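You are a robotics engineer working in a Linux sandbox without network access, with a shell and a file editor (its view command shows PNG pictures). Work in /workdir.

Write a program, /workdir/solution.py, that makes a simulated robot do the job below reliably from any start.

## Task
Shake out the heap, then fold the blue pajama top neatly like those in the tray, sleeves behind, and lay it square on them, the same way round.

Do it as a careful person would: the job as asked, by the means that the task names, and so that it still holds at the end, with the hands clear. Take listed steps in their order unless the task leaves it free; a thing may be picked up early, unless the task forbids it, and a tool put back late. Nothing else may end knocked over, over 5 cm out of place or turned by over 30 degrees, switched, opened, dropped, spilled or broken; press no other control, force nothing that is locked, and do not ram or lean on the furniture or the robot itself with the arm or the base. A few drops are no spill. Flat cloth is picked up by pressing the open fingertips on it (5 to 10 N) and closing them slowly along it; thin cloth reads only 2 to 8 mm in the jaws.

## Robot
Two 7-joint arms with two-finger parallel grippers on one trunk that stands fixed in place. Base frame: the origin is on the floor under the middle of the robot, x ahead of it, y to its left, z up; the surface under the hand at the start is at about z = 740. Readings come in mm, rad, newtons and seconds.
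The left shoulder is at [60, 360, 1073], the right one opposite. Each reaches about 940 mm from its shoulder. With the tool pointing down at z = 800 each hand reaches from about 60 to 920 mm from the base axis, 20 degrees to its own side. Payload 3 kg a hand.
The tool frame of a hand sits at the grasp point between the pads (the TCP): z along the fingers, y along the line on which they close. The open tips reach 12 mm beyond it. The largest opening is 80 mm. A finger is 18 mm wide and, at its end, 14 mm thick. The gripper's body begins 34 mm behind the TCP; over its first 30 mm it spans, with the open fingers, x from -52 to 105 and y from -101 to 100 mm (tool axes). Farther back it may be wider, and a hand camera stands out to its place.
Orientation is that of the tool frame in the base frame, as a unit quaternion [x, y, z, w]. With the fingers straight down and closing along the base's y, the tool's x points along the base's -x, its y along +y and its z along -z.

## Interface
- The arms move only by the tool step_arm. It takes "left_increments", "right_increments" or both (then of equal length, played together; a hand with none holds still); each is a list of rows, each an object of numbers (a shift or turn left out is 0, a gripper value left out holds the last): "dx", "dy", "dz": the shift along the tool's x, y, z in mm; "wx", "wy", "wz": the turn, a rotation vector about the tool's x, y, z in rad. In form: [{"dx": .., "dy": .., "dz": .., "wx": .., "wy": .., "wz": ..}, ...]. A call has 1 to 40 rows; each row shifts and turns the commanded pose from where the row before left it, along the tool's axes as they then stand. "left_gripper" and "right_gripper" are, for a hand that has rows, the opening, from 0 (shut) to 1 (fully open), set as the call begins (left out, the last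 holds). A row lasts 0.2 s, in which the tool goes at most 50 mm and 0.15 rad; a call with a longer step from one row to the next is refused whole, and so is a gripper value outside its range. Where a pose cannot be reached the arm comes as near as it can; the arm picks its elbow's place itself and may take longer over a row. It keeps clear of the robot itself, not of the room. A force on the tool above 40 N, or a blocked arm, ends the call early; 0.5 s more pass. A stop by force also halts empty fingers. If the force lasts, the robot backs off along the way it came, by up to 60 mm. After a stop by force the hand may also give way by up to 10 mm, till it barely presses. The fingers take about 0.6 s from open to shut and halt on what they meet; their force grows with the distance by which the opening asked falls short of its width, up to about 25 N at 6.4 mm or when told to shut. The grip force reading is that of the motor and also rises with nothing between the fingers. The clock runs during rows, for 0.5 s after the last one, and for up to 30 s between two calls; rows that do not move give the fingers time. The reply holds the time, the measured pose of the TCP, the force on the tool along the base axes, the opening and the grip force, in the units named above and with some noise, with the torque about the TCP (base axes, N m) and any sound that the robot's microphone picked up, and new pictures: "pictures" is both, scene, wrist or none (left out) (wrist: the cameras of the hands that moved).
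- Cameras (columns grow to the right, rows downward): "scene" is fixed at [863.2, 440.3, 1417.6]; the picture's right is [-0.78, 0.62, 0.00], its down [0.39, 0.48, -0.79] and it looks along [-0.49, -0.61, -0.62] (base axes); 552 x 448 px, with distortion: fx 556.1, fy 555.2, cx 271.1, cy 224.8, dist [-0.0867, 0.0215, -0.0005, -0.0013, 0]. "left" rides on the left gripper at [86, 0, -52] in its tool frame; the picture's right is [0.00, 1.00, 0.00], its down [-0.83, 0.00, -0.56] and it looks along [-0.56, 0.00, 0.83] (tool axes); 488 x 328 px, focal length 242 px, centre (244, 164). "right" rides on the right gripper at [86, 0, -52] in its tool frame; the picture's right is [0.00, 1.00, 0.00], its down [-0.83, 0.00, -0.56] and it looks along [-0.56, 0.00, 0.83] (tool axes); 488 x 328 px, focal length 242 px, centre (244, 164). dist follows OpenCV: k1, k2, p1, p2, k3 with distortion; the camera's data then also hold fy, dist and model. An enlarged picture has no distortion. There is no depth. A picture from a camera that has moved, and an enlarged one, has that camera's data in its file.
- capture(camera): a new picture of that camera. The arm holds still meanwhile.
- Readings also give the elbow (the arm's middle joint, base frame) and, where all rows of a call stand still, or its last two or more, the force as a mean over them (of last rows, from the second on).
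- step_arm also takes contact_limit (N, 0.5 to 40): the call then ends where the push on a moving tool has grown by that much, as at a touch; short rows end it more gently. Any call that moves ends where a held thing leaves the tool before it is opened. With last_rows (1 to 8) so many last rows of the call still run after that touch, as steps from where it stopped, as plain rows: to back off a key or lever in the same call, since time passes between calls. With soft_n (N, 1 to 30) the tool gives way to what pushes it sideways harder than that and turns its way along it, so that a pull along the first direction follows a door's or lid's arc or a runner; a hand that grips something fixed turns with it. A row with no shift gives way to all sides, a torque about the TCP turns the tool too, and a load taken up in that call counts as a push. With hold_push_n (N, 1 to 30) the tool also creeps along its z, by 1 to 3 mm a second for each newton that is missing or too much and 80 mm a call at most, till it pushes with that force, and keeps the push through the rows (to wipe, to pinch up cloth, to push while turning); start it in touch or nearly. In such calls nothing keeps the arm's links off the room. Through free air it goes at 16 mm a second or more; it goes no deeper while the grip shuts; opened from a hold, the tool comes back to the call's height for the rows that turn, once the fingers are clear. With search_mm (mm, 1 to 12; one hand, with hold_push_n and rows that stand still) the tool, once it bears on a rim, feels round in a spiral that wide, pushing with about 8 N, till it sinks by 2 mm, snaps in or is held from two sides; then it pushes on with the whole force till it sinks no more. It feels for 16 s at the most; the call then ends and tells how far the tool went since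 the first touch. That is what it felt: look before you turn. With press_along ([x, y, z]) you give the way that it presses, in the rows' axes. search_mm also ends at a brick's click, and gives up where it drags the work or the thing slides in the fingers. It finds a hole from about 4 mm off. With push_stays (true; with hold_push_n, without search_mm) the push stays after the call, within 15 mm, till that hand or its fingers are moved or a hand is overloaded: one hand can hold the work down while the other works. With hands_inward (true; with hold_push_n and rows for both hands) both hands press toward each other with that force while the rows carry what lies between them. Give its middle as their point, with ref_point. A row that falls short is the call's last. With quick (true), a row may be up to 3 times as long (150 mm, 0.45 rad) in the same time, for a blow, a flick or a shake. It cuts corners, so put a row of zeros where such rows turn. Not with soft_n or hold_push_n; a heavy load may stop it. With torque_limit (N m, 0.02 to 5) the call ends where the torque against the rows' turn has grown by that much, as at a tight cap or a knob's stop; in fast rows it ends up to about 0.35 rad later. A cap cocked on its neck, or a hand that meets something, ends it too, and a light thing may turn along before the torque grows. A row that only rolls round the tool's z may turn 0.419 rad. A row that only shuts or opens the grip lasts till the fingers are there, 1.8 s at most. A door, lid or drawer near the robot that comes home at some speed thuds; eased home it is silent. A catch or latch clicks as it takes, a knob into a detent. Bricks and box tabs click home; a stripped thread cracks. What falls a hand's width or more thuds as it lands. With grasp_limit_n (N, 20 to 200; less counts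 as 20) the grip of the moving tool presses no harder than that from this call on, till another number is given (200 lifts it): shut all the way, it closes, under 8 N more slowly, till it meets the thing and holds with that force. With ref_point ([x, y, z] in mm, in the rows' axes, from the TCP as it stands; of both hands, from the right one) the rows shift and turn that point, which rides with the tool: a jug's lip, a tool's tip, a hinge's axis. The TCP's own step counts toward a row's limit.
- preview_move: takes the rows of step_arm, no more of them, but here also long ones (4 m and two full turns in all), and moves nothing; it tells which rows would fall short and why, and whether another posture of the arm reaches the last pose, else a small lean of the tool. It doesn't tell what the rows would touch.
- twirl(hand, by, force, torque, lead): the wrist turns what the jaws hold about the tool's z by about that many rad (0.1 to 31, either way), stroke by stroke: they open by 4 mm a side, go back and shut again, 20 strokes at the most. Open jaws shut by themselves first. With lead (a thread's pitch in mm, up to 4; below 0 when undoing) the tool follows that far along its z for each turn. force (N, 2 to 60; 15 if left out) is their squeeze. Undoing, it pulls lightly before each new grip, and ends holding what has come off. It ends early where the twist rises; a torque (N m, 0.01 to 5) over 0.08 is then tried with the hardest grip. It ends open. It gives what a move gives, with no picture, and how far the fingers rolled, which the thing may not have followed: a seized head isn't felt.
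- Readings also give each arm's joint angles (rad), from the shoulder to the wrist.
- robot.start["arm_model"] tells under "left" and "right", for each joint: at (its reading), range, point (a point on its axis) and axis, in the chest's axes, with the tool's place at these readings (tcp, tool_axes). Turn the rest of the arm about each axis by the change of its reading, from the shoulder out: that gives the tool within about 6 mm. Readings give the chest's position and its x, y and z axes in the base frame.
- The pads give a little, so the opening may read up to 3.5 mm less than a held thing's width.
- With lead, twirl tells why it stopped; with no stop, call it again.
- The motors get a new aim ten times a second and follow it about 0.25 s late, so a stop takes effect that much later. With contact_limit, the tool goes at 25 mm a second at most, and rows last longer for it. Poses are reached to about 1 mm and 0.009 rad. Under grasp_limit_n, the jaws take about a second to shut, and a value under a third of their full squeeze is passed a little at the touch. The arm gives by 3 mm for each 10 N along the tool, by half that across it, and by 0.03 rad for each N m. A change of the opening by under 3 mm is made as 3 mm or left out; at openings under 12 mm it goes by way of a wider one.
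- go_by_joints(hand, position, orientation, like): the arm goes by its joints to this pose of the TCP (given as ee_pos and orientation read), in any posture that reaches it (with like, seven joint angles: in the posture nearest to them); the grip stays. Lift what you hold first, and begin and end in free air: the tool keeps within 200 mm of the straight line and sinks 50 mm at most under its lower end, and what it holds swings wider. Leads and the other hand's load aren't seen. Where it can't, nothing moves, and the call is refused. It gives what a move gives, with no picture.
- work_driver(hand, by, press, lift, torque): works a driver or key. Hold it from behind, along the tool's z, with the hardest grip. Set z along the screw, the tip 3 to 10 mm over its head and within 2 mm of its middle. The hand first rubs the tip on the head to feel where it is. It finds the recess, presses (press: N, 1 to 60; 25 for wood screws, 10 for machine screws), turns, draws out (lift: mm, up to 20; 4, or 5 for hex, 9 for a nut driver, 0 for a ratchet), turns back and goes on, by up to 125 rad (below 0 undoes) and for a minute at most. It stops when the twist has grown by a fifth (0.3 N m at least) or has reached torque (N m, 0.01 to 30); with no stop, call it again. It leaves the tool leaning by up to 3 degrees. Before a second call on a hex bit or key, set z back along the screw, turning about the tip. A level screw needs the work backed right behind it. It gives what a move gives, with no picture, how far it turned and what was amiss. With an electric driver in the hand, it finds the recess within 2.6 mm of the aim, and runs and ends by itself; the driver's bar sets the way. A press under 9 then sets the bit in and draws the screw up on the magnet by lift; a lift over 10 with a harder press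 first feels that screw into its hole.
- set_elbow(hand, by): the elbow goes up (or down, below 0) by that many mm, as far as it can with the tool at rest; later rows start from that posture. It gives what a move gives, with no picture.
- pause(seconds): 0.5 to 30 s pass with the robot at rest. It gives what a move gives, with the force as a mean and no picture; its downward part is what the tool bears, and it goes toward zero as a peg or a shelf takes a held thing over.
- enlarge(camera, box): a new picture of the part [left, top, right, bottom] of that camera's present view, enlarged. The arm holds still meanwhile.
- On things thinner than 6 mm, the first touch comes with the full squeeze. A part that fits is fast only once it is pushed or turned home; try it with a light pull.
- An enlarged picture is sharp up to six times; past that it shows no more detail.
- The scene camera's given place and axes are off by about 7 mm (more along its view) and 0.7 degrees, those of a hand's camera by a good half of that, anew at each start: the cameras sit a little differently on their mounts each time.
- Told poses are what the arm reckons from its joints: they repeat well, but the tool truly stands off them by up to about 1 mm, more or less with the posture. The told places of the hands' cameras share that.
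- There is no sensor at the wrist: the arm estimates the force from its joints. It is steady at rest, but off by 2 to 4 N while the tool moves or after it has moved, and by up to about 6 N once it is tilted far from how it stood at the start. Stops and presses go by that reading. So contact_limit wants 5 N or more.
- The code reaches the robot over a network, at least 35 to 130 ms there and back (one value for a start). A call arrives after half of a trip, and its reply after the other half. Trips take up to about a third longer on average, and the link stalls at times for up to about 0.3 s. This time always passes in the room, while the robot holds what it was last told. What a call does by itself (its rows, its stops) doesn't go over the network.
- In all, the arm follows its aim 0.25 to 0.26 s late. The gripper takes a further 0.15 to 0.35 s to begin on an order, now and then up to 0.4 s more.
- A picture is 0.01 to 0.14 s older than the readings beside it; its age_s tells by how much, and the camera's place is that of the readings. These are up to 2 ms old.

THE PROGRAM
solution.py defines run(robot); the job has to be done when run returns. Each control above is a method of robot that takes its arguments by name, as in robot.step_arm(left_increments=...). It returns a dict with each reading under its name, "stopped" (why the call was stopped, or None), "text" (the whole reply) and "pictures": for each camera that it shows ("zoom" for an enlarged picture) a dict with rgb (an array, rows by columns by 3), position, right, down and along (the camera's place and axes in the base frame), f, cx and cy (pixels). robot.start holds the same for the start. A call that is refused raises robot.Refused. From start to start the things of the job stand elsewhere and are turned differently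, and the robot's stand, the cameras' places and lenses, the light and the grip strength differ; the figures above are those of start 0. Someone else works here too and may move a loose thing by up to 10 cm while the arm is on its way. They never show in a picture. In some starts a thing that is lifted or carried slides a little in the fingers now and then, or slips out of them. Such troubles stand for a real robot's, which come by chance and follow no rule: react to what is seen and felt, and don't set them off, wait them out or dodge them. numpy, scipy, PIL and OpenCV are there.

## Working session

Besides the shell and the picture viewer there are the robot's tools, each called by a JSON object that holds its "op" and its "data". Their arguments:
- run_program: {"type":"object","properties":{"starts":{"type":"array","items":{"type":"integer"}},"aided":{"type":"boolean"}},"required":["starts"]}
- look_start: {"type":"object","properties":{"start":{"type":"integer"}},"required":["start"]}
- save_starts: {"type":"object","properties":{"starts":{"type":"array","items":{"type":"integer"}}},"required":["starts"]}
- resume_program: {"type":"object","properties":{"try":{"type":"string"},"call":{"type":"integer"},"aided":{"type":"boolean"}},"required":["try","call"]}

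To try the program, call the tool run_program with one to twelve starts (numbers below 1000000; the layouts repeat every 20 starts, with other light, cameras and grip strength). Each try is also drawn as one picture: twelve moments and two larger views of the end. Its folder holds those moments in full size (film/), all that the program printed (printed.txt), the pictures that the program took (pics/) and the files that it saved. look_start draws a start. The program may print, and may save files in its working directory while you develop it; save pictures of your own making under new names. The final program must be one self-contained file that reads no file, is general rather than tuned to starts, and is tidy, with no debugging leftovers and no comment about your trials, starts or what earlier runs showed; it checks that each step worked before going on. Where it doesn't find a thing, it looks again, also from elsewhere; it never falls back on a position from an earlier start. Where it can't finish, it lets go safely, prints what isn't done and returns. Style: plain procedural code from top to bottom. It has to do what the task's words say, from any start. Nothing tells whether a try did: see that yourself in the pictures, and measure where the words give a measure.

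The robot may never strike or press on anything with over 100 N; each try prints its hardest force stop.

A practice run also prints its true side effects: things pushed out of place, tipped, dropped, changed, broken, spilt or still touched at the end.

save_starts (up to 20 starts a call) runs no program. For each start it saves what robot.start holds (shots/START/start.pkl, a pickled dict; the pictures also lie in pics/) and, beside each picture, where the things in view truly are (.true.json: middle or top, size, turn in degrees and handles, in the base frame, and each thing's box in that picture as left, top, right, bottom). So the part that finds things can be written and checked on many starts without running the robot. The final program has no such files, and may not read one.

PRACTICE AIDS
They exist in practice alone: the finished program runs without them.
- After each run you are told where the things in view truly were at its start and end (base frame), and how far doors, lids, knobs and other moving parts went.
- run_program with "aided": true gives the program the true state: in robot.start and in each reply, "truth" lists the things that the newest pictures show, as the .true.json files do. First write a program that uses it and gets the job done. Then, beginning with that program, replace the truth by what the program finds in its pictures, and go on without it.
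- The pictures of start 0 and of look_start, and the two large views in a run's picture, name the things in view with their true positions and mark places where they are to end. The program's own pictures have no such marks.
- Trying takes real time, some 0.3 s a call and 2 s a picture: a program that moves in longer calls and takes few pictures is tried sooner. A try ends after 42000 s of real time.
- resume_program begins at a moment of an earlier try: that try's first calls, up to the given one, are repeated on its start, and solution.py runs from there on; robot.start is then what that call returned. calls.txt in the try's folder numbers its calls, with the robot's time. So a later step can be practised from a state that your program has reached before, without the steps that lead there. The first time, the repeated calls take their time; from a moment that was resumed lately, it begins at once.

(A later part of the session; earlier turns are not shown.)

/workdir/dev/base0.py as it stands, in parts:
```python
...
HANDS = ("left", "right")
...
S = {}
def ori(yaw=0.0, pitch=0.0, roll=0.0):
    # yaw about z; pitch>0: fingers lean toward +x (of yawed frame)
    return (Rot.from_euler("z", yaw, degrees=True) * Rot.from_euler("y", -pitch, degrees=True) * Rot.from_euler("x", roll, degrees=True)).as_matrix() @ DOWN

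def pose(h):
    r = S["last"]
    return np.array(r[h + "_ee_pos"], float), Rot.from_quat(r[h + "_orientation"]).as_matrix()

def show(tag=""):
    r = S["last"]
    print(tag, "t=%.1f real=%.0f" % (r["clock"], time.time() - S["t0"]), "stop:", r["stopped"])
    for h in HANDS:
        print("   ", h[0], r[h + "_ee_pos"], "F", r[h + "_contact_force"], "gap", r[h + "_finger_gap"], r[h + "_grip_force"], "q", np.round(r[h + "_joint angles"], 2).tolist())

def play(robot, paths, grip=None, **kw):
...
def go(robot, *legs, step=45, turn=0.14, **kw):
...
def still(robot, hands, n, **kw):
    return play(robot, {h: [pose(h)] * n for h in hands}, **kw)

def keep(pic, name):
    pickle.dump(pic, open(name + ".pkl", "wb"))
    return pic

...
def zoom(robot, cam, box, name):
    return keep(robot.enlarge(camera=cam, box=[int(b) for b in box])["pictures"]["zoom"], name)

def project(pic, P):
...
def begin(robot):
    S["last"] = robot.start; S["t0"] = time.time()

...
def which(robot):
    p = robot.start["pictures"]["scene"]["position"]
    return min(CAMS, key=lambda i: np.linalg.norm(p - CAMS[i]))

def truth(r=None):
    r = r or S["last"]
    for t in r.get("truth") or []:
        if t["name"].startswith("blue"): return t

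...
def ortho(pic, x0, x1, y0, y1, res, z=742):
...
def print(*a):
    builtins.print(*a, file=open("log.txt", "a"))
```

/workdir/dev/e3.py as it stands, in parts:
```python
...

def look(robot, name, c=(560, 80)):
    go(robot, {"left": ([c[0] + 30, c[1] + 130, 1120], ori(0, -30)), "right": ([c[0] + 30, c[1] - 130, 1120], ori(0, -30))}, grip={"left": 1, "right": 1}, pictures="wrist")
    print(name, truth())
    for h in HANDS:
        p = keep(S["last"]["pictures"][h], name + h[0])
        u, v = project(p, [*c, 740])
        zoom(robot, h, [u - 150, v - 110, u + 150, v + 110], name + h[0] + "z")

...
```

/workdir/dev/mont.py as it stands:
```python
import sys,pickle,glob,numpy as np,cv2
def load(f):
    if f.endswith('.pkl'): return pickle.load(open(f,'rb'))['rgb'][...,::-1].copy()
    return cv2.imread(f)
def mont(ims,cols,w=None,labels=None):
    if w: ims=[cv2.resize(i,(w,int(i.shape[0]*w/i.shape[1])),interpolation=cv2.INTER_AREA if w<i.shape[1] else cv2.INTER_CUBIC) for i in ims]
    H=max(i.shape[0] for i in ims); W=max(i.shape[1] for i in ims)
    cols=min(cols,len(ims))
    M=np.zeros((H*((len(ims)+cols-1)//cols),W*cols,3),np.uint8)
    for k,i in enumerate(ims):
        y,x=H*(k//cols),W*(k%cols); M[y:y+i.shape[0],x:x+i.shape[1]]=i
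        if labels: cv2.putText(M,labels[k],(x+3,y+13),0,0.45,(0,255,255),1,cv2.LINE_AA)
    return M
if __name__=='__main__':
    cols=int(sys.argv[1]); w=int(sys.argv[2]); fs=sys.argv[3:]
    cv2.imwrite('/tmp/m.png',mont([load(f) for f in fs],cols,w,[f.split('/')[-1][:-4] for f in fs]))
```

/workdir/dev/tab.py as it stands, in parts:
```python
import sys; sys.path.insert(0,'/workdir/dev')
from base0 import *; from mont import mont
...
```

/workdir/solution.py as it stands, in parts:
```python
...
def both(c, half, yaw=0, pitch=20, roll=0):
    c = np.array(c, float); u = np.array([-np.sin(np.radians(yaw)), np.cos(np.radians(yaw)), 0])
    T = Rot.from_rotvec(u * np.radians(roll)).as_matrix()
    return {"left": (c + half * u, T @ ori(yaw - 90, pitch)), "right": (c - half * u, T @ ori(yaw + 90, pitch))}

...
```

View /tmp/m.png

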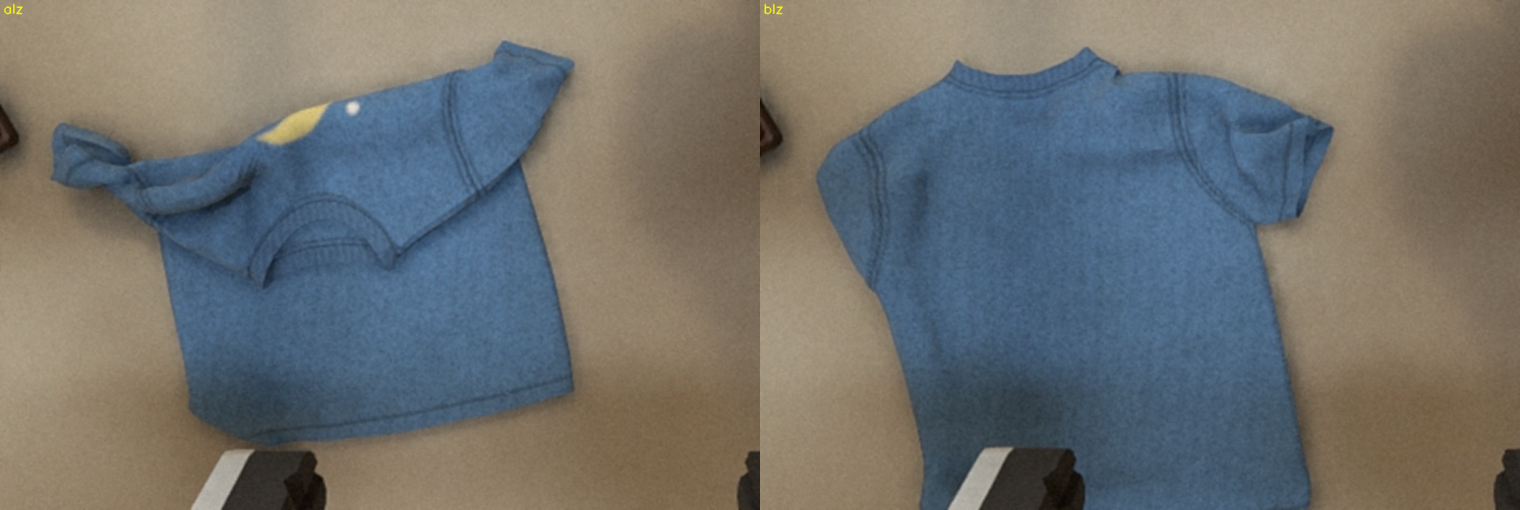

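```bash
cd /workdir; cat > dev/ov.py <<'EOF'
# ortho view with grid: ov.py x0 x1 y0 y1 res cols files...
import sys; sys.path.insert(0,'/workdir/dev')
from base0 import ortho,pickle,np,cv2
from mont import mont
def ov(f,x0,x1,y0,y1,res,z=745):
    if '@' in f: f,z=f.split('@'); z=float(z)
    M=ortho(pickle.load(open(f,'rb')),x0,x1,y0,y1,res,z)[...,::-1].copy()
    for x in range(int(np.ceil(x0/100))*100,int(x1),100):
        cv2.putText(M,str(x),(0,int((x-x0)/res)+4),0,.35,(255,255,255),1)
        for y in range(int(np.ceil(y0/100))*100,int(y1),100):
            cv2.drawMarker(M,(int((y-y0)/res),int((x-x0)/res)),(0,255,0),cv2.MARKER_CROSS,6)
            cv2.putText(M,str(y),(int((y-y0)/res)-8,M.shape[0]-3),0,.35,(255,255,255),1)
    return M
if __name__=='__main__':
    a=list(map(float,sys.argv[1:7])); fs=sys.argv[7:]
    cv2.imwrite('/tmp/m.png',mont([ov(f,*a[:5]) for f in fs],int(a[5]),None,[f[-22:] for f in fs]))
EOF
python3 - <<'EOF'
s=open('/workdir/dev/e3.py').read()
i=s.index('def look')
open('/workdir/dev/base0.py','a').write('\n'+s[:i]+'''
def look(robot, name, c=(560, 80), half=(250, 280)):
    go(robot, {"left": ([c[0] - 10, c[1] + 120, 1190], ori(0, -20)), "right": ([c[0] - 10, c[1] - 160, 1190], ori(0, -20))}, grip={"left": 1, "right": 1}, pictures="wrist")
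    print(name, truth())
    for h in HANDS:
        p = keep(S["last"]["pictures"][h], name + h[0])
        uv = project(p, [[c[0] + a * half[0], c[1] + b * half[1], 740] for a in (-1, 1) for b in (-1, 1)])
        zoom(robot, h, [*np.maximum(uv.min(0), 0), *np.minimum(uv.max(0), [488, 328])], name + h[0] + "z")

def up(leg, dz):
    return {h: (np.array(p) + [0, 0, dz], R) for h, (p, R) in leg.items()}

def pinch(robot, leg, op=.6, push=7):
    go(robot, up(leg, 50), leg, grip={h: op for h in leg}); show("near")
    still(robot, list(leg), 2, hold_push_n=push, pictures="wrist"); show("pressed")
    still(robot, list(leg), 1, hold_push_n=push, grip={h: 0 for h in leg}, pictures="wrist"); show("shut")
''')
EOF
cd runs/005_start0; python3 ../../dev/ov.py 300 850 -250 350 1 2 blz.pkl brz.pkl
```

```text
(no output)
```

View /tmp/m.png

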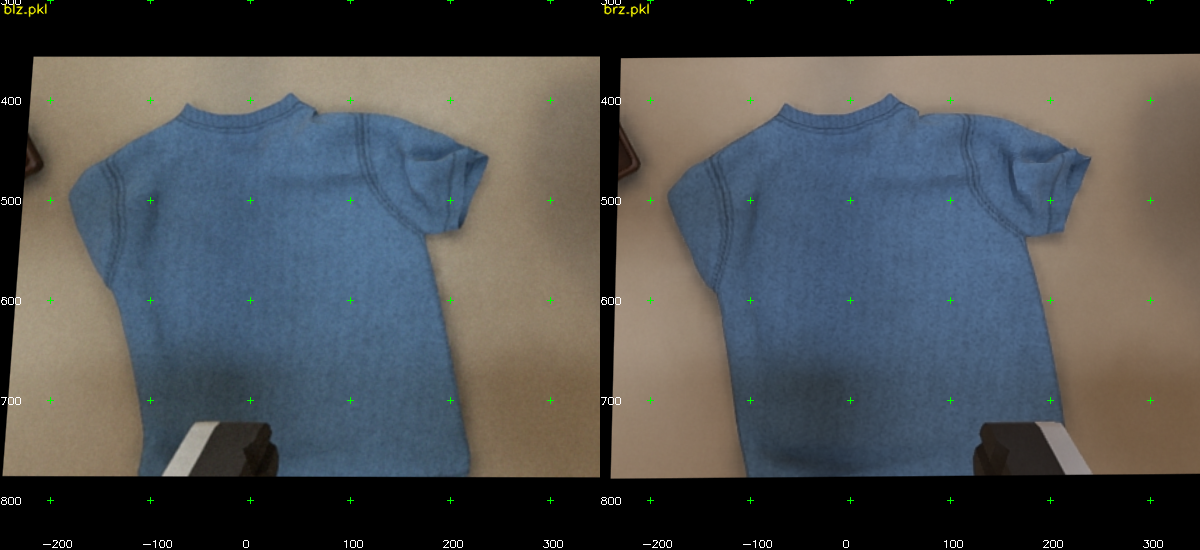

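```bash
cd /workdir; grep -A2 'laid\|open' runs/005_start0/log.txt | cut -c1-130 | grep -v name; cat > dev/e4.py <<'EOF'
def run(robot):
    begin(robot)
    pl, pr = np.array([428, 105, 0]), np.array([466, -128, 0])
    c = (pl + pr) / 2; u = pl - pr; half = np.linalg.norm(u) / 2; a = np.degrees(np.arctan2(u[1], u[0])) - 90
    pinch(robot, both([*c[:2], 758], half, a, 15))
    go(robot, both([*c[:2], 800], half, a, 15), both([600, 60, 1100], half, 0, 20), both([700, 60, 1150], half + 5, 0, 20), pictures="both"); show("up"); print(truth())
    P = {h: pose(h) for h in HANDS}
    play(robot, {h: [(P[h][0] + d, P[h][1]) for d in ([-40,0,60],[0,0,-10],[-40,0,60],[0,0,-10],[0,0,0])] for h in HANDS}, quick=True, pictures="both"); show("shaken"); print(truth())
    go(robot, both([720, 60, 1090], half), both([690, 60, 1020], half), both([380, 60, 765], half), step=30); show("laid")
    still(robot, HANDS, 1, grip={"left": .5, "right": .5}, pictures="both"); show("open")
    go(robot, both([380, 60, 860], half + 30), pictures="both")
    look(robot, "c", (530, 60))
EOF
cat dev/base0.py dev/e4.py > solution.py
```

```text
laid t=20.8 real=55 stop: None
    l [471.5, 302.3, 764.2] F [-0.2, -7.0, 0.0] gap 5.5 14.8 q [-0.19, 0.39, 0.31, 2.56, 0.94, 0.29, -2.39]
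    r [470.7, -143.0, 765.5] F [1.5, 3.7, 0.1] gap 4.8 24.8 q [0.0, 0.48, 0.48, 2.48, 0.84, 0.13, -1.97]
open t=22.6 real=71 stop: None
    l [471.5, 302.2, 764.3] F [1.4, -0.8, -0.2] gap 40.5 0.0 q [-0.19, 0.39, 0.31, 2.56, 0.94, 0.3, -2.39]
    r [471.1, -143.5, 765.3] F [1.2, -1.0, -1.4] gap 39.8 0.1 q [0.0, 0.48, 0.48, 2.48, 0.84, 0.13, -1.97]
near t=30.9 real=87 stop: None
    l [667.2, 226.4, 757.6] F [-0.2, -1.4, -3.7] gap 48.0 0.1 q [-0.28, 0.79, 0.45, 1.93, -0.11, 0.47, -1.41]
--
laid t=43.9 real=183 stop: None
    l [759.2, 208.2, 764.5] F [-1.8, -2.0, -0.6] gap 3.6 25.3 q [-0.22, 1.0, 0.47, 1.5, -0.06, 0.68, -1.48]
    r [759.9, -48.5, 765.2] F [-0.2, 0.1, -1.0] gap 4.6 24.7 q [0.03, 1.14, 0.49, 1.25, -0.15, 0.72, -1.23]
open t=45.8 real=203 stop: None
    l [758.6, 207.1, 764.8] F [-2.6, -2.7, -0.7] gap 39.6 0.0 q [-0.22, 1.0, 0.47, 1.5, -0.06, 0.68, -1.48]
    r [759.3, -49.5, 763.9] F [0.1, 0.5, -1.5] gap 39.6 0.1 q [0.02, 1.14, 0.49, 1.26, -0.15, 0.72, -1.24]
```

{"op": "resume_program", "data": {"try": "005_start0", "call": 24, "aided": true}}

```text
start 0: the program ran to its end; ended at 75 s after 11 calls; force stops 0; side effects: none; picture: runs/006_start0/film.png
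truly, at the start (base frame, mm): blue pajama top middle [562.0, 17.0, 772.0], its own corners (two of the hem, then the upper outer ends) [[484.0, 33.0, 741.0], [557.0, 22.0, 741.0], [585.0, -91.0, 741.0], [528.0, 105.0, 741.0]], the middle of its top edge [638.0, -26.0, 745.0], 20% lying open; folded red pajama top middle [398.0, -373.0, 776.0], turned -61.0 degrees; folded yellow pajama top middle [401.0, -385.0, 755.0], turned -63.0 degrees; valet tray middle [400.0, -378.0, 747.0], turned -62.0 degrees
truly, at the end (base frame, mm): blue pajama top middle [521.0, 62.0, 747.0], its own corners (two of the hem, then the upper outer ends) [[699.0, 215.0, 741.0], [713.0, -62.0, 742.0], [425.0, -82.0, 744.0], [469.0, 206.0, 749.0]], the middle of its top edge [336.0, 64.0, 742.0], 81% lying open
```

```bash
cd /workdir/runs/006_start0; grep -v '^    [lr]' log.txt | sed "s/'name.*own_corners//" | cut -c1-200; grep -A2 shut log.txt | cut -c1-80; ls pics | grep png | tr '\n' ' ';  python3 ../../dev/mont.py 4 400 $(ls pics/*scene.png | tail -4) $(ls pics/*left.png | tail -6|head -3) clz.pkl
```

```text
near t=54.9 real=10 stop: None
pressed t=55.8 real=17 stop: None
shut t=58.0 real=35 stop: None
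up t=61.7 real=94 stop: None
{': [[676.0, 225.0, 764.0], [692.0, -67.0, 769.0], [665.0, -98.0, 1058.0], [713.0, 253.0, 1061.0]], 'lies_open': 0.15, 'neck': [666.0, 67.0, 1123.0]}
shaken t=63.3 real=122 stop: None
{': [[696.0, 221.0, 759.0], [727.0, -74.0, 764.0], [663.0, -105.0, 1058.0], [713.0, 244.0, 1057.0]], 'lies_open': 0.17, 'neck': [674.0, 67.0, 1112.0]}
laid t=68.4 real=210 stop: None
open t=69.8 real=228 stop: None
c {': [[699.0, 215.0, 741.0], [713.0, -62.0, 742.0], [425.0, -82.0, 744.0], [469.0, 206.0, 749.0]], 'lies_open': 0.81, 'neck': [336.0, 64.0, 742.0]}
shut t=58.0 real=35 stop: None
    l [429.3, 104.0, 756.0] F [2.3, -1.7, 6.0] gap 2.7 25.0 q [0.09, 0.51, 0.47,
    r [465.0, -127.9, 757.8] F [2.1, -2.2, 6.3] gap 3.2 24.8 q [-0.04, 0.52, 0.4
034_zoom.png 036_left.png 036_right.png 037_left.png 037_right.png 039_left.png 039_right.png 039_scene.png 040_left.png 040_right.png 040_scene.png 043_left.png 043_right.png 043_scene.png 044_left.png 044_right.png 044_scene.png 045_left.png 045_right.png 046_zoom.png 047_zoom.png 
```

View /tmp/m.png

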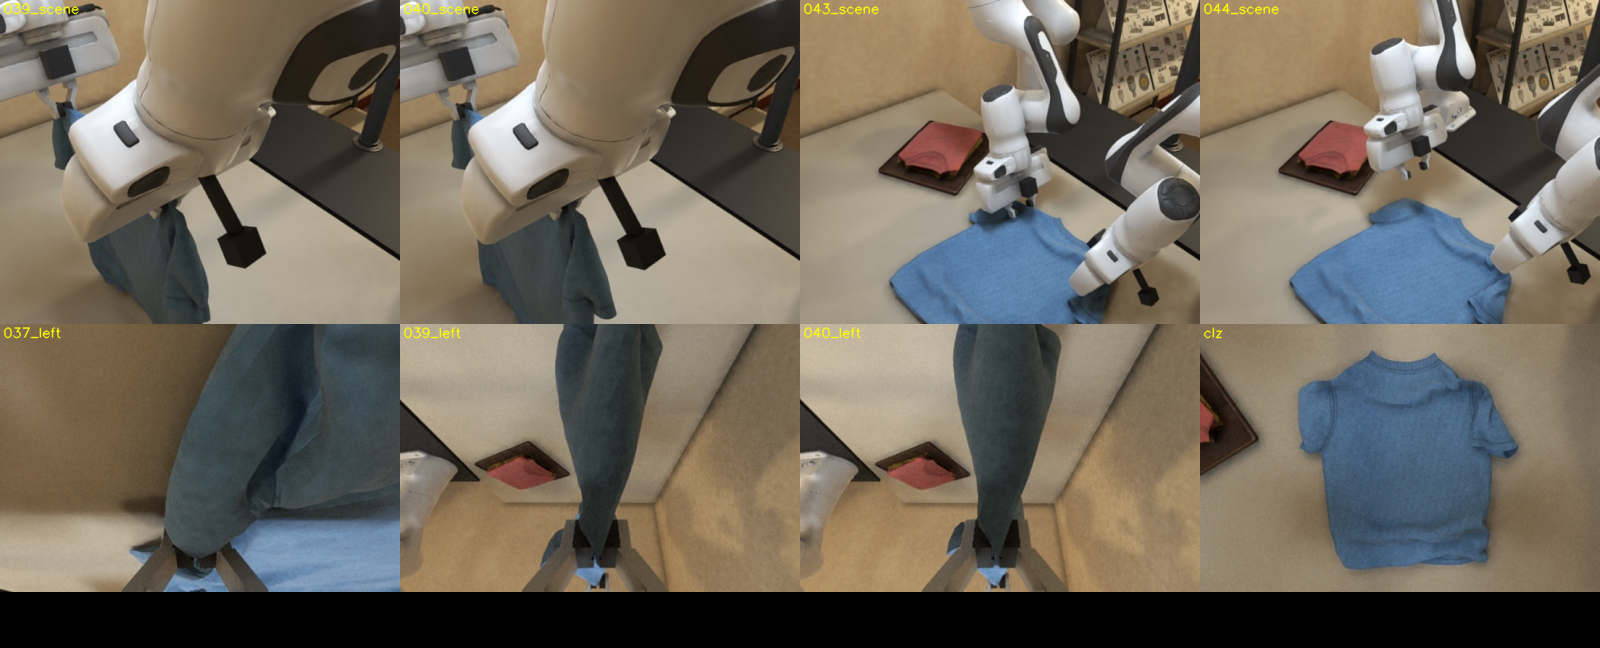

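```bash
cd /workdir; cat > dev/e5.py <<'EOF'
SH = {"left": np.array([60, 360, 1073.]), "right": np.array([60, -360, 1073.])}
def unit(d): return np.array([np.cos(np.radians(d)), np.sin(np.radians(d))])
def head(v): return np.degrees(np.arctan2(v[1], v[0]))
def pair(pl, pr, pitch=15):
    a = head(np.subtract(pl, pr))
    return {"left": (np.array(pl, float), ori(a + 180, pitch)), "right": (np.array(pr, float), ori(a, pitch))}
def margin(h, p, R):
    t = R[:, 2]; q = p - 207 * t - SH[h]
    ax = q @ t; d = np.hypot(ax, np.sqrt(max(q @ q - ax * ax, 0)) - 88)
    return min(705 - d, d - 225)
def W(F, u, v, z):
    return np.array([*(F[0] + (u - 190) * unit(F[1]) + v * unit(F[1] + 90)), z])
def shake(robot):
    P = {h: pose(h) for h in HANDS}
    play(robot, {h: [(P[h][0] + d, P[h][1]) for d in ([0,0,70],[0,0,0],[0,0,70],[0,0,0],[0,0,0])] for h in HANDS}, quick=True, pictures="both"); show("shaken"); print(truth())
def stretch(robot, most):
    pl, pr = pose("left")[0], pose("right")[0]; d = np.linalg.norm(pl - pr); u = (pl - pr) / d
    go(robot, {"left": (pl + u * (most - d) / 2, None), "right": (pr - u * (most - d) / 2, None)}, step=10, contact_limit=5); show("stretched")
    pl, pr = pose("left")[0], pose("right")[0]
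    go(robot, {"left": (pl - u * 7, None), "right": (pr + u * 7, None)}); show("eased")
    return np.linalg.norm(pl - pr) - 14
def side_legs(F, s, ch, gc, gh):
    legs = []
    for t in (0, .15, .5, .75, .9, 1):
        v = -275 + (gh[1] + 275) * t; z = 757 + (gh[1] + 250) * (1 - t)
        ph = np.radians(np.interp(t, [0, .5, .9, 1], [90, 70, 25, 0])); e = gc[1] - gh[1]
        a, b = W(F, gc[0], s * (v + e * np.cos(ph)), z + e * np.sin(ph)), W(F, gh[0], s * v, z)
        legs.append(pair(a, b) if ch == "left" else pair(b, a))
    return legs

def run(robot):
    begin(robot); k = which(robot)
    t = truth(); oc = np.array(t["own_corners"])
    pr, pl = oc[2], oc[3]
    u = (pl - pr); u[2] = 0; u /= np.linalg.norm(u)
    pr = pr + 8 * u; pl = pl - 2 * u
    leg = pair([*pl[:2], 758], [*pr[:2], 758])
    go(robot, up(leg, 140), grip={"left": .6, "right": .6})
    pinch(robot, leg)
    go(robot, up(leg, 80), both([600, 80, 1100], 190, 0, 15), grip={"left": 0, "right": 0}); show("up")
    half = stretch(robot, 520) / 2
    shake(robot)
    ch = "left" if k in (0, 3, 7, 12, 13) else "right"; s = 1 if ch == "left" else -1
    F = (np.array([520, 50]), -15 * s)
    go(robot, both(W(F, 400, 0, 1040), half, F[1], 15))
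    go(robot, both(W(F, 130, 0, 785), half, F[1], 15), both(W(F, 105, 0, 762), half - 10, F[1], 15), step=35); show("laid")
    still(robot, HANDS, 1, grip={"left": .5, "right": .5})
    go(robot, both(W(F, 105, 0, 850), half + 20, F[1], 15))
    look(robot, "a", (530, 50))
    t = truth(); oc = np.array(t["own_corners"]); c = np.array(t["centre"])
    pc, ph = (oc[3], oc[0]) if ch == "left" else (oc[2], oc[1])
    pc = pc + 8 * (c - pc) / np.linalg.norm(c - pc); ph = ph + 8 * (c - ph) / np.linalg.norm(c - ph)
    pc[2] = ph[2] = 758
    leg = pair(pc, ph) if ch == "left" else pair(ph, pc)
    go(robot, up(leg, 140), grip={"left": .5, "right": .5})
    pinch(robot, leg, op=.5)
    gc, gh = (112, 228), (362, 140)
    best = max(((min(margin(h, *l[h]) for l in side_legs((np.array([x, y]), th), s, ch, gc, gh)[::5] for h in HANDS), x, y, th) for x in (520, 550, 580) for y in (40, 80) for th in -s * np.array([55, 70, 85])))
    print("plan", best); F = (np.array(best[1:3]), best[3])
    legs = side_legs(F, s, ch, gc, gh)
    go(robot, up(leg, 120), up(legs[2], 230), grip={"left": 0, "right": 0}, pictures="both"); show("up2")
    shake(robot)
    go(robot, up(legs[0], 15), pictures="both"); show("start")
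    go(robot, *legs[1:], step=35); show("laid")
    still(robot, HANDS, 1, grip={"left": .5, "right": .5})
    go(robot, up(legs[-1], 90))
    look(robot, "b", F[0])
EOF
cat dev/base0.py dev/e5.py > solution.py
```

```text
(no output)
```

{"op": "run_program", "data": {"starts": [0,3,7,12,13,2,8,14], "aided": true}}

```text
start 0: the program ran to its end; ended at 52 s after 28 calls; force stops 0; side effects: none; picture: runs/007_start0/film.png
truly, at the start (base frame, mm): blue pajama top middle [562.0, 17.0, 772.0], its own corners (two of the hem, then the upper outer ends) [[484.0, 33.0, 741.0], [557.0, 22.0, 741.0], [585.0, -91.0, 741.0], [528.0, 105.0, 741.0]], the middle of its top edge [638.0, -26.0, 745.0], 20% lying open; folded red pajama top middle [398.0, -373.0, 776.0], turned -61.0 degrees; folded yellow pajama top middle [401.0, -385.0, 755.0], turned -63.0 degrees; valet tray middle [400.0, -378.0, 747.0], turned -62.0 degrees
truly, at the end (base frame, mm): blue pajama top middle [514.0, 69.0, 748.0], its own corners (two of the hem, then the upper outer ends) [[718.0, 156.0, 751.0], [645.0, -131.0, 742.0], [369.0, -118.0, 749.0], [497.0, 264.0, 762.0]], the middle of its top edge [540.0, 55.0, 746.0], 63% lying open

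start 3: the program ran to its end; ended at 54 s after 28 calls; force stops 0; side effects: none; picture: runs/007_start3/film.png
truly, at the start (base frame, mm): blue pajama top middle [686.0, -84.0, 772.0], its own corners (two of the hem, then the upper outer ends) [[609.0, -66.0, 741.0], [681.0, -79.0, 741.0], [707.0, -192.0, 741.0], [655.0, 5.0, 741.0]], the middle of its top edge [761.0, -129.0, 745.0], 20% lying open; folded red pajama top middle [436.0, -448.0, 776.0], turned -90.0 degrees; valet tray middle [435.0, -453.0, 747.0], turned -91.0 degrees
truly, at the end (base frame, mm): blue pajama top middle [515.0, 68.0, 748.0], its own corners (two of the hem, then the upper outer ends) [[721.0, 159.0, 744.0], [646.0, -130.0, 742.0], [368.0, -116.0, 749.0], [498.0, 260.0, 762.0]], the middle of its top edge [541.0, 52.0, 746.0], 62% lying open

start 7: the program ran to its end; ended at 52 s after 28 calls; force stops 0; side effects: none; picture: runs/007_start7/film.png
truly, at the start (base frame, mm): blue pajama top middle [652.0, -122.0, 772.0], its own corners (two of the hem, then the upper outer ends) [[577.0, -94.0, 741.0], [647.0, -116.0, 741.0], [657.0, -232.0, 741.0], [632.0, -29.0, 741.0]], the middle of its top edge [719.0, -176.0, 745.0], 20% lying open; folded red pajama top middle [383.0, -350.0, 776.0], turned -106.0 degrees; folded yellow pajama top middle [378.0, -358.0, 755.0], turned -109.0 degrees; valet tray middle [380.0, -355.0, 747.0], turned -107.0 degrees
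truly, at the end (base frame, mm): blue pajama top middle [513.0, 69.0, 748.0], its own corners (two of the hem, then the upper outer ends) [[696.0, 163.0, 742.0], [648.0, -127.0, 742.0], [371.0, -118.0, 750.0], [498.0, 261.0, 762.0]], the middle of its top edge [540.0, 54.0, 746.0], 63% lying open

start 12: the program ran to its end; ended at 52 s after 28 calls; force stops 1, the hardest at 40 N; side effects: none; picture: runs/007_start12/film.png
truly, at the start (base frame, mm): blue pajama top middle [630.0, 3.0, 772.0], its own corners (two of the hem, then the upper outer ends) [[556.0, 32.0, 741.0], [625.0, 9.0, 741.0], [633.0, -107.0, 741.0], [612.0, 96.0, 741.0]], the middle of its top edge [696.0, -53.0, 745.0], 21% lying open; folded red pajama top middle [376.0, -413.0, 776.0], turned -65.0 degrees; valet tray middle [377.0, -418.0, 747.0], turned -66.0 degrees
truly, at the end (base frame, mm): blue pajama top middle [514.0, 68.0, 749.0], its own corners (two of the hem, then the upper outer ends) [[691.0, 147.0, 744.0], [643.0, -123.0, 742.0], [374.0, -119.0, 749.0], [494.0, 257.0, 764.0]], the middle of its top edge [541.0, 53.0, 746.0], 61% lying open

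start 13: the program ran to its end; ended at 57 s after 28 calls; force stops 0; side effects: none; picture: runs/007_start13/film.png
truly, at the start (base frame, mm): blue pajama top middle [656.0, -139.0, 772.0], its own corners (two of the hem, then the upper outer ends) [[577.0, -146.0, 741.0], [649.0, -135.0, 741.0], [709.0, -235.0, 741.0], [598.0, -64.0, 741.0]], the middle of its top edge [740.0, -159.0, 745.0], 20% lying open; folded red pajama top middle [455.0, -400.0, 776.0], turned -85.0 degrees; valet tray middle [454.0, -405.0, 747.0], turned -86.0 degrees
truly, at the end (base frame, mm): blue pajama top middle [514.0, 73.0, 748.0], its own corners (two of the hem, then the upper outer ends) [[727.0, 185.0, 742.0], [648.0, -125.0, 742.0], [373.0, -115.0, 749.0], [490.0, 260.0, 764.0]], the middle of its top edge [540.0, 58.0, 746.0], 63% lying open

start 2: the program ran to its end; ended at 53 s after 28 calls; force stops 0; side effects: none; picture: runs/007_start2/film.png
truly, at the start (base frame, mm): blue pajama top middle [642.0, -27.0, 772.0], its own corners (two of the hem, then the upper outer ends) [[564.0, -41.0, 741.0], [635.0, -24.0, 741.0], [703.0, -118.0, 741.0], [577.0, 43.0, 741.0]], the middle of its top edge [728.0, -39.0, 745.0], 20% lying open; folded red pajama top middle [465.0, -348.0, 776.0], turned -82.0 degrees; valet tray middle [465.0, -353.0, 747.0], turned -83.0 degrees
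truly, at the end (base frame, mm): blue pajama top middle [307.0, 119.0, 761.0], its own corners (two of the hem, then the upper outer ends) [[408.0, 244.0, 742.0], [380.0, 257.0, 767.0], [269.0, 148.0, 733.0], [262.0, 33.0, 730.0]], the middle of its top edge [347.0, 138.0, 755.0], 22% lying open

start 8: the program ran to its end; ended at 57 s after 28 calls; force stops 0; side effects: none; picture: runs/007_start8/film.png
truly, at the start (base frame, mm): blue pajama top middle [704.0, -213.0, 772.0], its own corners (two of the hem, then the upper outer ends) [[625.0, -205.0, 741.0], [698.0, -209.0, 741.0], [738.0, -319.0, 741.0], [662.0, -129.0, 741.0]], the middle of its top edge [784.0, -249.0, 745.0], 21% lying open; folded red pajama top middle [476.0, -488.0, 776.0], turned -92.0 degrees; folded yellow pajama top middle [475.0, -499.0, 755.0], turned -94.0 degrees; valet tray middle [475.0, -493.0, 747.0], turned -93.0 degrees
truly, at the end (base frame, mm): blue pajama top middle [532.0, 22.0, 747.0], its own corners (two of the hem, then the upper outer ends) [[449.0, 229.0, 742.0], [719.0, 152.0, 742.0], [719.0, -117.0, 748.0], [291.0, 4.0, 746.0]], the middle of its top edge [544.0, 50.0, 746.0], 66% lying open

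start 14: the program ran to its end; ended at 54 s after 28 calls; force stops 0; side effects: none; picture: runs/007_start14/film.png
truly, at the start (base frame, mm): blue pajama top middle [656.0, -23.0, 772.0], its own corners (two of the hem, then the upper outer ends) [[579.0, -6.0, 741.0], [651.0, -18.0, 741.0], [677.0, -131.0, 741.0], [624.0, 66.0, 741.0]], the middle of its top edge [731.0, -68.0, 745.0], 21% lying open; folded red pajama top middle [404.0, -434.0, 776.0], turned -116.0 degrees; valet tray middle [401.0, -438.0, 747.0], turned -117.0 degrees
truly, at the end (base frame, mm): blue pajama top middle [527.0, 26.0, 746.0], its own corners (two of the hem, then the upper outer ends) [[445.0, 246.0, 742.0], [725.0, 151.0, 742.0], [716.0, -112.0, 745.0], [283.0, 31.0, 747.0]], the middle of its top edge [541.0, 49.0, 746.0], 67% lying open
```

```bash
cd /workdir/runs; for d in 007_*; do echo $d $(grep -h 'plan\|STOP' $d/log.txt | cut -c1-110) $(grep laid $d/log.txt | tail -1); done; python3 ../dev/ov.py 250 850 -250 350 2 6 $(for k in 0 3 7 12 13 2 8 14; do echo 007_start$k/alz.pkl 007_start$k/blz.pkl; done)
```

```text
007_start0 STOP stopped in row 4 (right hand): the force on the tool changed by as much as was asked; the commanded pose plan (np.float64(89.02071957682267), 520, 40, np.int64(-70)) laid t=46.2 real=448 stop: None
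007_start12 STOP stopped in row 4 (right hand): the force on the tool changed by as much as was asked; the commanded pose plan (np.float64(89.02071957682267), 520, 40, np.int64(-70)) STOP stopped in row 23 (left hand): the force on the tool passed its limit at 40 N (the readings are from afte laid t=46.5 real=448 stop: stopped in row 23 (left hand): the force on the tool passed its limit at 40 N (the readings are from after the stop); the commanded pose is now the measured one
007_start13 STOP stopped in row 4 (right hand): the force on the tool changed by as much as was asked; the commanded pose plan (np.float64(89.02071957682267), 520, 40, np.int64(-70)) laid t=50.1 real=478 stop: None
007_start14 STOP stopped in row 4 (right hand): the force on the tool changed by as much as was asked; the commanded pose plan (np.float64(104.37648626937903), 520, 40, np.int64(70)) laid t=47.9 real=578 stop: None
007_start2 STOP stopped in row 4 (left hand): the force on the tool changed by as much as was asked; the commanded pose n plan (np.float64(104.37648626937903), 520, 40, np.int64(70)) STOP stopped in row 6 (left hand): the arm was blocked; the commanded pose is now the measured one STOP stopped in row 2 (left hand): the arm was blocked; the commanded pose is now the measured one STOP stopped in row 2 (left hand): the arm was blocked (forearm on something outside); the commanded pose is n laid t=46.3 real=546 stop: stopped in row 2 (left hand): the arm was blocked; the commanded pose is now the measured one
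007_start3 STOP stopped in row 4 (right hand): the force on the tool changed by as much as was asked; the commanded pose plan (np.float64(89.02071957682267), 520, 40, np.int64(-70)) laid t=47.4 real=465 stop: None
007_start7 STOP stopped in row 4 (right hand): the force on the tool changed by as much as was asked; the commanded pose plan (np.float64(89.02071957682267), 520, 40, np.int64(-70)) laid t=46.0 real=426 stop: None
007_start8 STOP stopped in row 3 (left hand): the force on the tool changed by as much as was asked; the commanded pose n plan (np.float64(104.37648626937903), 520, 40, np.int64(70)) laid t=51.7 real=624 stop: None
```

View /tmp/m.png

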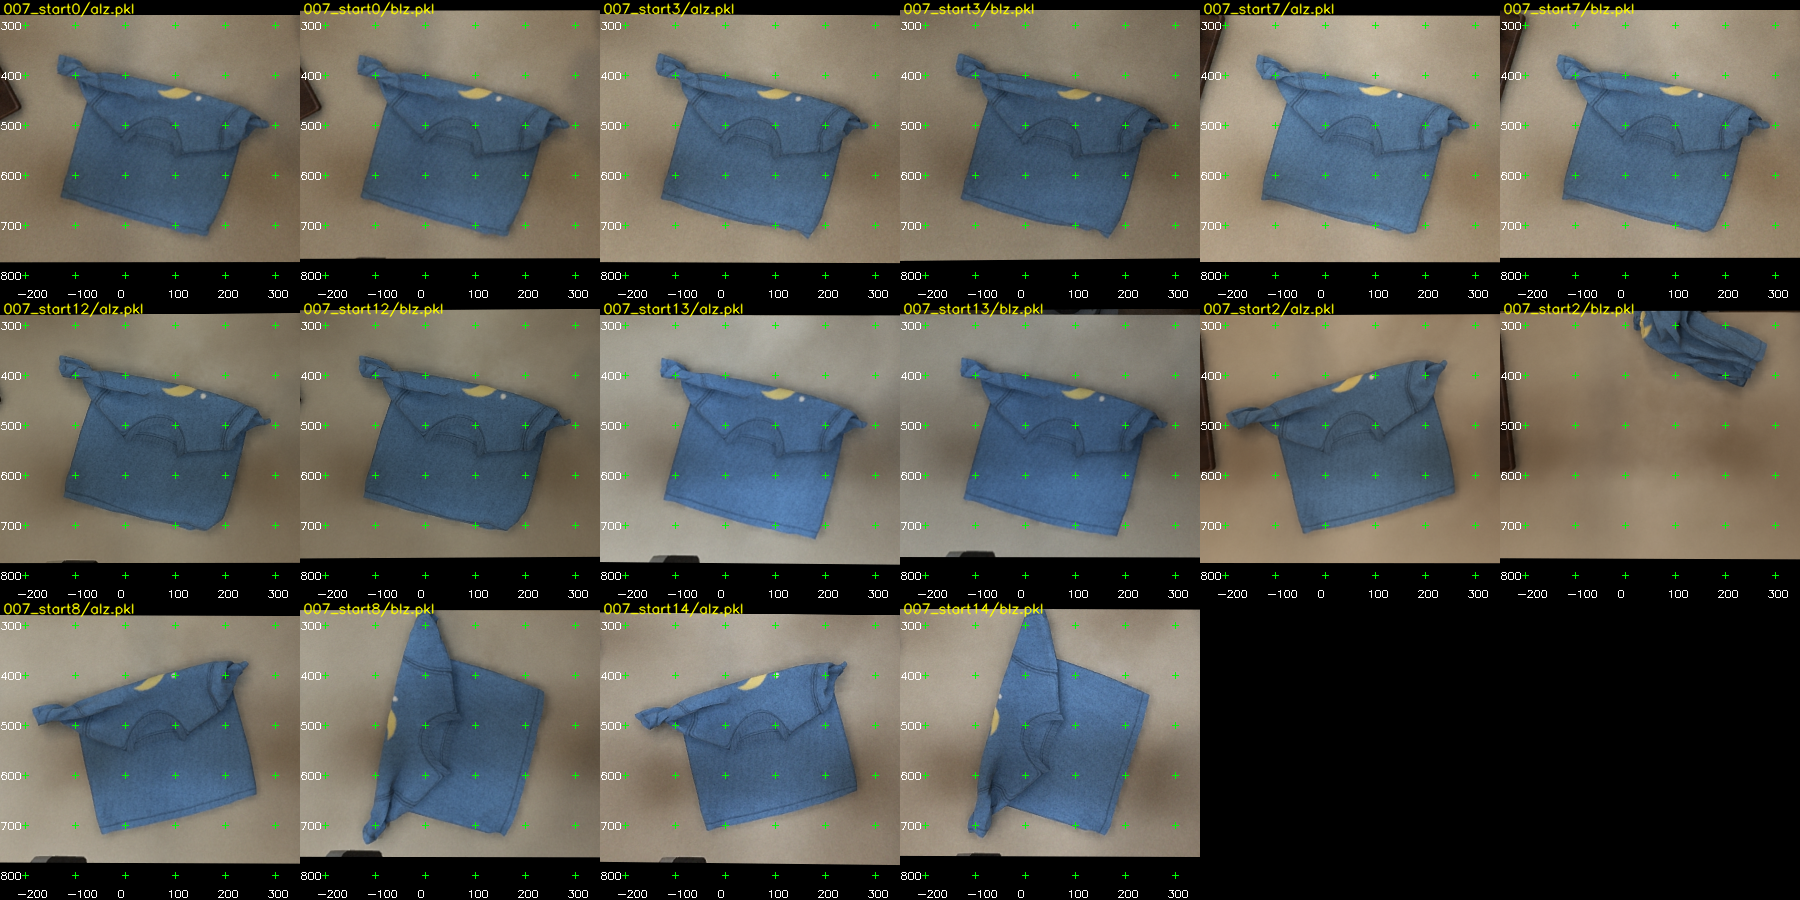

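```bash
cd /workdir/runs; for k in 0 2; do echo; sed -n '/^a /,$p' 007_start$k/log.txt | grep -v name | cut -c1-135; done; grep -A2 'stretched\|eased' 007_start0/log.txt | cut -c1-70;  tail -8 007_start12/log.txt | grep -v name | cut -c1-135
```

```text
near t=32.2 real=432 stop: None
    l [499.1, 245.7, 908.5] F [-1.2, -0.1, 0.5] gap 40.0 0.2 q [-0.25, -0.04, 0.52, 2.67, 0.2, 0.33, -0.31]
    r [676.3, 108.5, 939.5] F [1.7, 1.2, -1.0] gap 40.0 0.0 q [0.41, 1.27, 0.75, 0.47, -0.51, 1.63, -1.52]
pressed t=33.4 real=433 stop: None
    l [499.5, 246.1, 904.7] F [0.0, -1.4, -0.1] gap 40.0 0.1 q [-0.25, -0.03, 0.52, 2.67, 0.18, 0.31, -0.3]
    r [674.9, 108.3, 933.6] F [0.7, 1.2, -1.7] gap 40.0 0.0 q [0.35, 1.23, 0.78, 0.6, -0.52, 1.58, -1.5]
shut t=34.9 real=435 stop: None
    l [499.4, 246.1, 902.7] F [-0.1, -0.8, -0.5] gap 0.0 19.8 q [-0.25, -0.02, 0.52, 2.67, 0.18, 0.3, -0.3]
    r [673.3, 109.6, 925.7] F [2.2, -0.5, -0.1] gap 0.0 19.7 q [0.34, 1.23, 0.78, 0.64, -0.52, 1.55, -1.49]
plan (np.float64(89.02071957682267), 520, 40, np.int64(-70))
up2 t=36.2 real=437 stop: None
    l [499.7, 248.4, 896.2] F [-0.6, -2.1, -1.8] gap 0.0 19.9 q [-0.26, -0.0, 0.51, 2.68, 0.16, 0.27, -0.3]
    r [675.8, 113.3, 919.8] F [2.9, 0.8, -1.6] gap 0.0 19.1 q [0.46, 1.26, 0.54, 0.48, -0.3, 1.58, -1.61]
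shaken t=37.2 real=438 stop: None
    l [499.4, 248.0, 966.5] F [-0.3, -0.9, -2.1] gap 0.0 19.3 q [-0.22, -0.22, 0.48, 2.65, 0.3, 0.5, -0.39]
    r [674.2, 111.9, 943.0] F [2.0, -0.1, -1.2] gap 0.0 19.2 q [0.47, 1.24, 0.53, 0.46, -0.29, 1.62, -1.61]
start t=40.9 real=441 stop: None
    l [234.2, 19.3, 1249.2] F [0.8, 0.0, -1.7] gap 0.0 19.4 q [0.36, -0.83, 0.47, 2.31, 0.47, 1.37, -0.53]
    r [320.1, -216.5, 1160.0] F [0.7, 0.2, 0.2] gap 0.0 19.6 q [-0.1, -0.91, 0.3, 2.57, 0.49, 1.54, -1.88]
laid t=46.2 real=448 stop: None
    l [707.1, 192.5, 756.5] F [0.0, 0.2, -0.2] gap 0.0 19.3 q [0.05, 0.83, 0.18, 1.73, 0.22, 0.56, -1.57]
    r [710.0, -73.1, 757.0] F [-0.1, -1.7, -1.0] gap 0.0 19.3 q [0.08, 0.95, 0.35, 1.56, -0.06, 0.59, -1.26]

near t=34.4 real=441 stop: None
    l [708.3, -42.1, 758.4] F [0.3, 0.2, 0.7] gap 40.0 0.1 q [0.11, 1.52, 1.06, 0.75, -0.9, 1.35, -1.92]
    r [480.0, -169.4, 757.9] F [0.2, 1.1, 1.1] gap 39.6 0.1 q [0.4, 0.48, -0.04, 2.6, -0.24, -0.21, 0.1]
pressed t=35.3 real=450 stop: None
    l [707.9, -42.4, 756.6] F [1.0, 1.1, 6.3] gap 40.0 0.1 q [0.11, 1.53, 1.06, 0.74, -0.9, 1.35, -1.92]
    r [480.6, -168.9, 756.1] F [-0.3, 0.2, 3.7] gap 39.6 0.1 q [0.41, 0.49, -0.04, 2.59, -0.24, -0.21, 0.1]
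shut t=36.9 real=470 stop: None
    l [707.9, -42.6, 756.5] F [-0.1, 1.2, 7.3] gap 2.5 32.1 q [0.12, 1.53, 1.06, 0.74, -0.9, 1.35, -1.91]
    r [481.0, -168.9, 756.0] F [-0.8, 0.1, 6.2] gap 4.0 31.8 q [0.41, 0.5, -0.04, 2.59, -0.24, -0.22, 0.1]
plan (np.float64(104.37648626937903), 520, 40, np.int64(70))
up2 t=40.9 real=510 stop: None
    l [516.9, 226.6, 1178.3] F [-0.5, 0.2, -0.3] gap 2.5 32.0 q [-1.48, 0.86, 2.06, 2.08, -0.51, 1.43, -1.05]
    r [460.9, -22.5, 1261.6] F [-1.3, -0.6, 1.5] gap 3.6 31.8 q [0.14, -0.26, 0.43, 1.9, 0.3, 1.31, -0.82]
shaken t=43.2 real=527 stop: None
    l [516.1, 227.4, 1178.7] F [0.9, 0.3, 1.0] gap 2.5 32.1 q [-1.48, 0.88, 2.06, 2.08, -0.52, 1.44, -1.04]
    r [461.2, -21.0, 1261.9] F [-1.2, 0.2, -0.9] gap 3.6 31.8 q [0.16, -0.26, 0.42, 1.89, 0.29, 1.31, -0.81]
STOP stopped in row 6 (left hand): the arm was blocked; the commanded pose is now the measured one
start t=44.9 real=538 stop: stopped in row 6 (left hand): the arm was blocked; the commanded pose is now the measured one
    l [381.1, 273.2, 1166.9] F [-0.5, 1.9, 0.6] gap 2.5 32.4 q [-1.81, 1.18, 2.35, 2.45, -0.51, 1.55, -1.02]
    r [303.0, 34.9, 1254.5] F [-0.9, -0.4, 0.7] gap 3.6 31.8 q [0.25, -0.56, 0.56, 2.12, 0.43, 1.29, -0.57]
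STOP stopped in row 2 (left hand): the arm was blocked; the commanded pose is now the measured one
laid t=46.3 real=546 stop: stopped in row 2 (left hand): the arm was blocked; the commanded pose is now the measured one
    l [381.6, 271.4, 1156.5] F [1.1, 0.4, 0.9] gap 2.5 31.9 q [-1.81, 1.19, 2.33, 2.47, -0.52, 1.53, -1.02]
    r [305.9, 33.5, 1243.5] F [-1.2, -1.9, 2.1] gap 3.6 31.7 q [0.26, -0.56, 0.56, 2.14, 0.43, 1.26, -0.57]
STOP stopped in row 2 (left hand): the arm was blocked (forearm on something outside); the commanded pose is now the measured one
stretched t=13.4 real=235 stop: stopped in row 4 (right hand): the for
    l [601.8, 293.0, 1096.2] F [0.2, -3.2, -2.3] gap 5.2 25.6 q [-0.22
    r [600.9, -132.0, 1096.0] F [1.9, 2.1, 0.4] gap 4.2 24.6 q [0.16, 
eased t=14.1 real=250 stop: None
    l [601.1, 286.2, 1096.1] F [0.0, -2.1, -2.9] gap 5.2 24.8 q [-0.22
    r [601.1, -124.9, 1097.1] F [1.3, 0.9, -2.2] gap 4.2 24.6 q [0.17,
start t=40.8 real=439 stop: None
    l [236.0, 18.5, 1249.9] F [0.4, -0.1, -1.7] gap 0.0 20.9 q [0.28, -0.86, 0.52, 2.3, 0.52, 1.4, -0.57]
    r [320.7, -216.2, 1160.4] F [-0.4, 0.3, -0.5] gap 0.0 21.6 q [-0.42, -1.01, 0.49, 2.55, 0.65, 1.68, -2.06]
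STOP stopped in row 23 (left hand): the force on the tool passed its limit at 40 N (the readings are from after the stop); the commande
laid t=46.5 real=448 stop: stopped in row 23 (left hand): the force on the tool passed its limit at 40 N (the readings are from after t
    l [704.8, 188.9, 753.7] F [-14.6, 2.5, 21.9] gap 6.8 0.1 q [-0.0, 0.84, 0.25, 1.73, 0.14, 0.56, -1.52]
    r [711.3, -77.6, 758.1] F [1.5, 0.4, 1.0] gap 0.0 21.2 q [-0.1, 1.02, 0.56, 1.55, -0.37, 0.63, -1.08]
```

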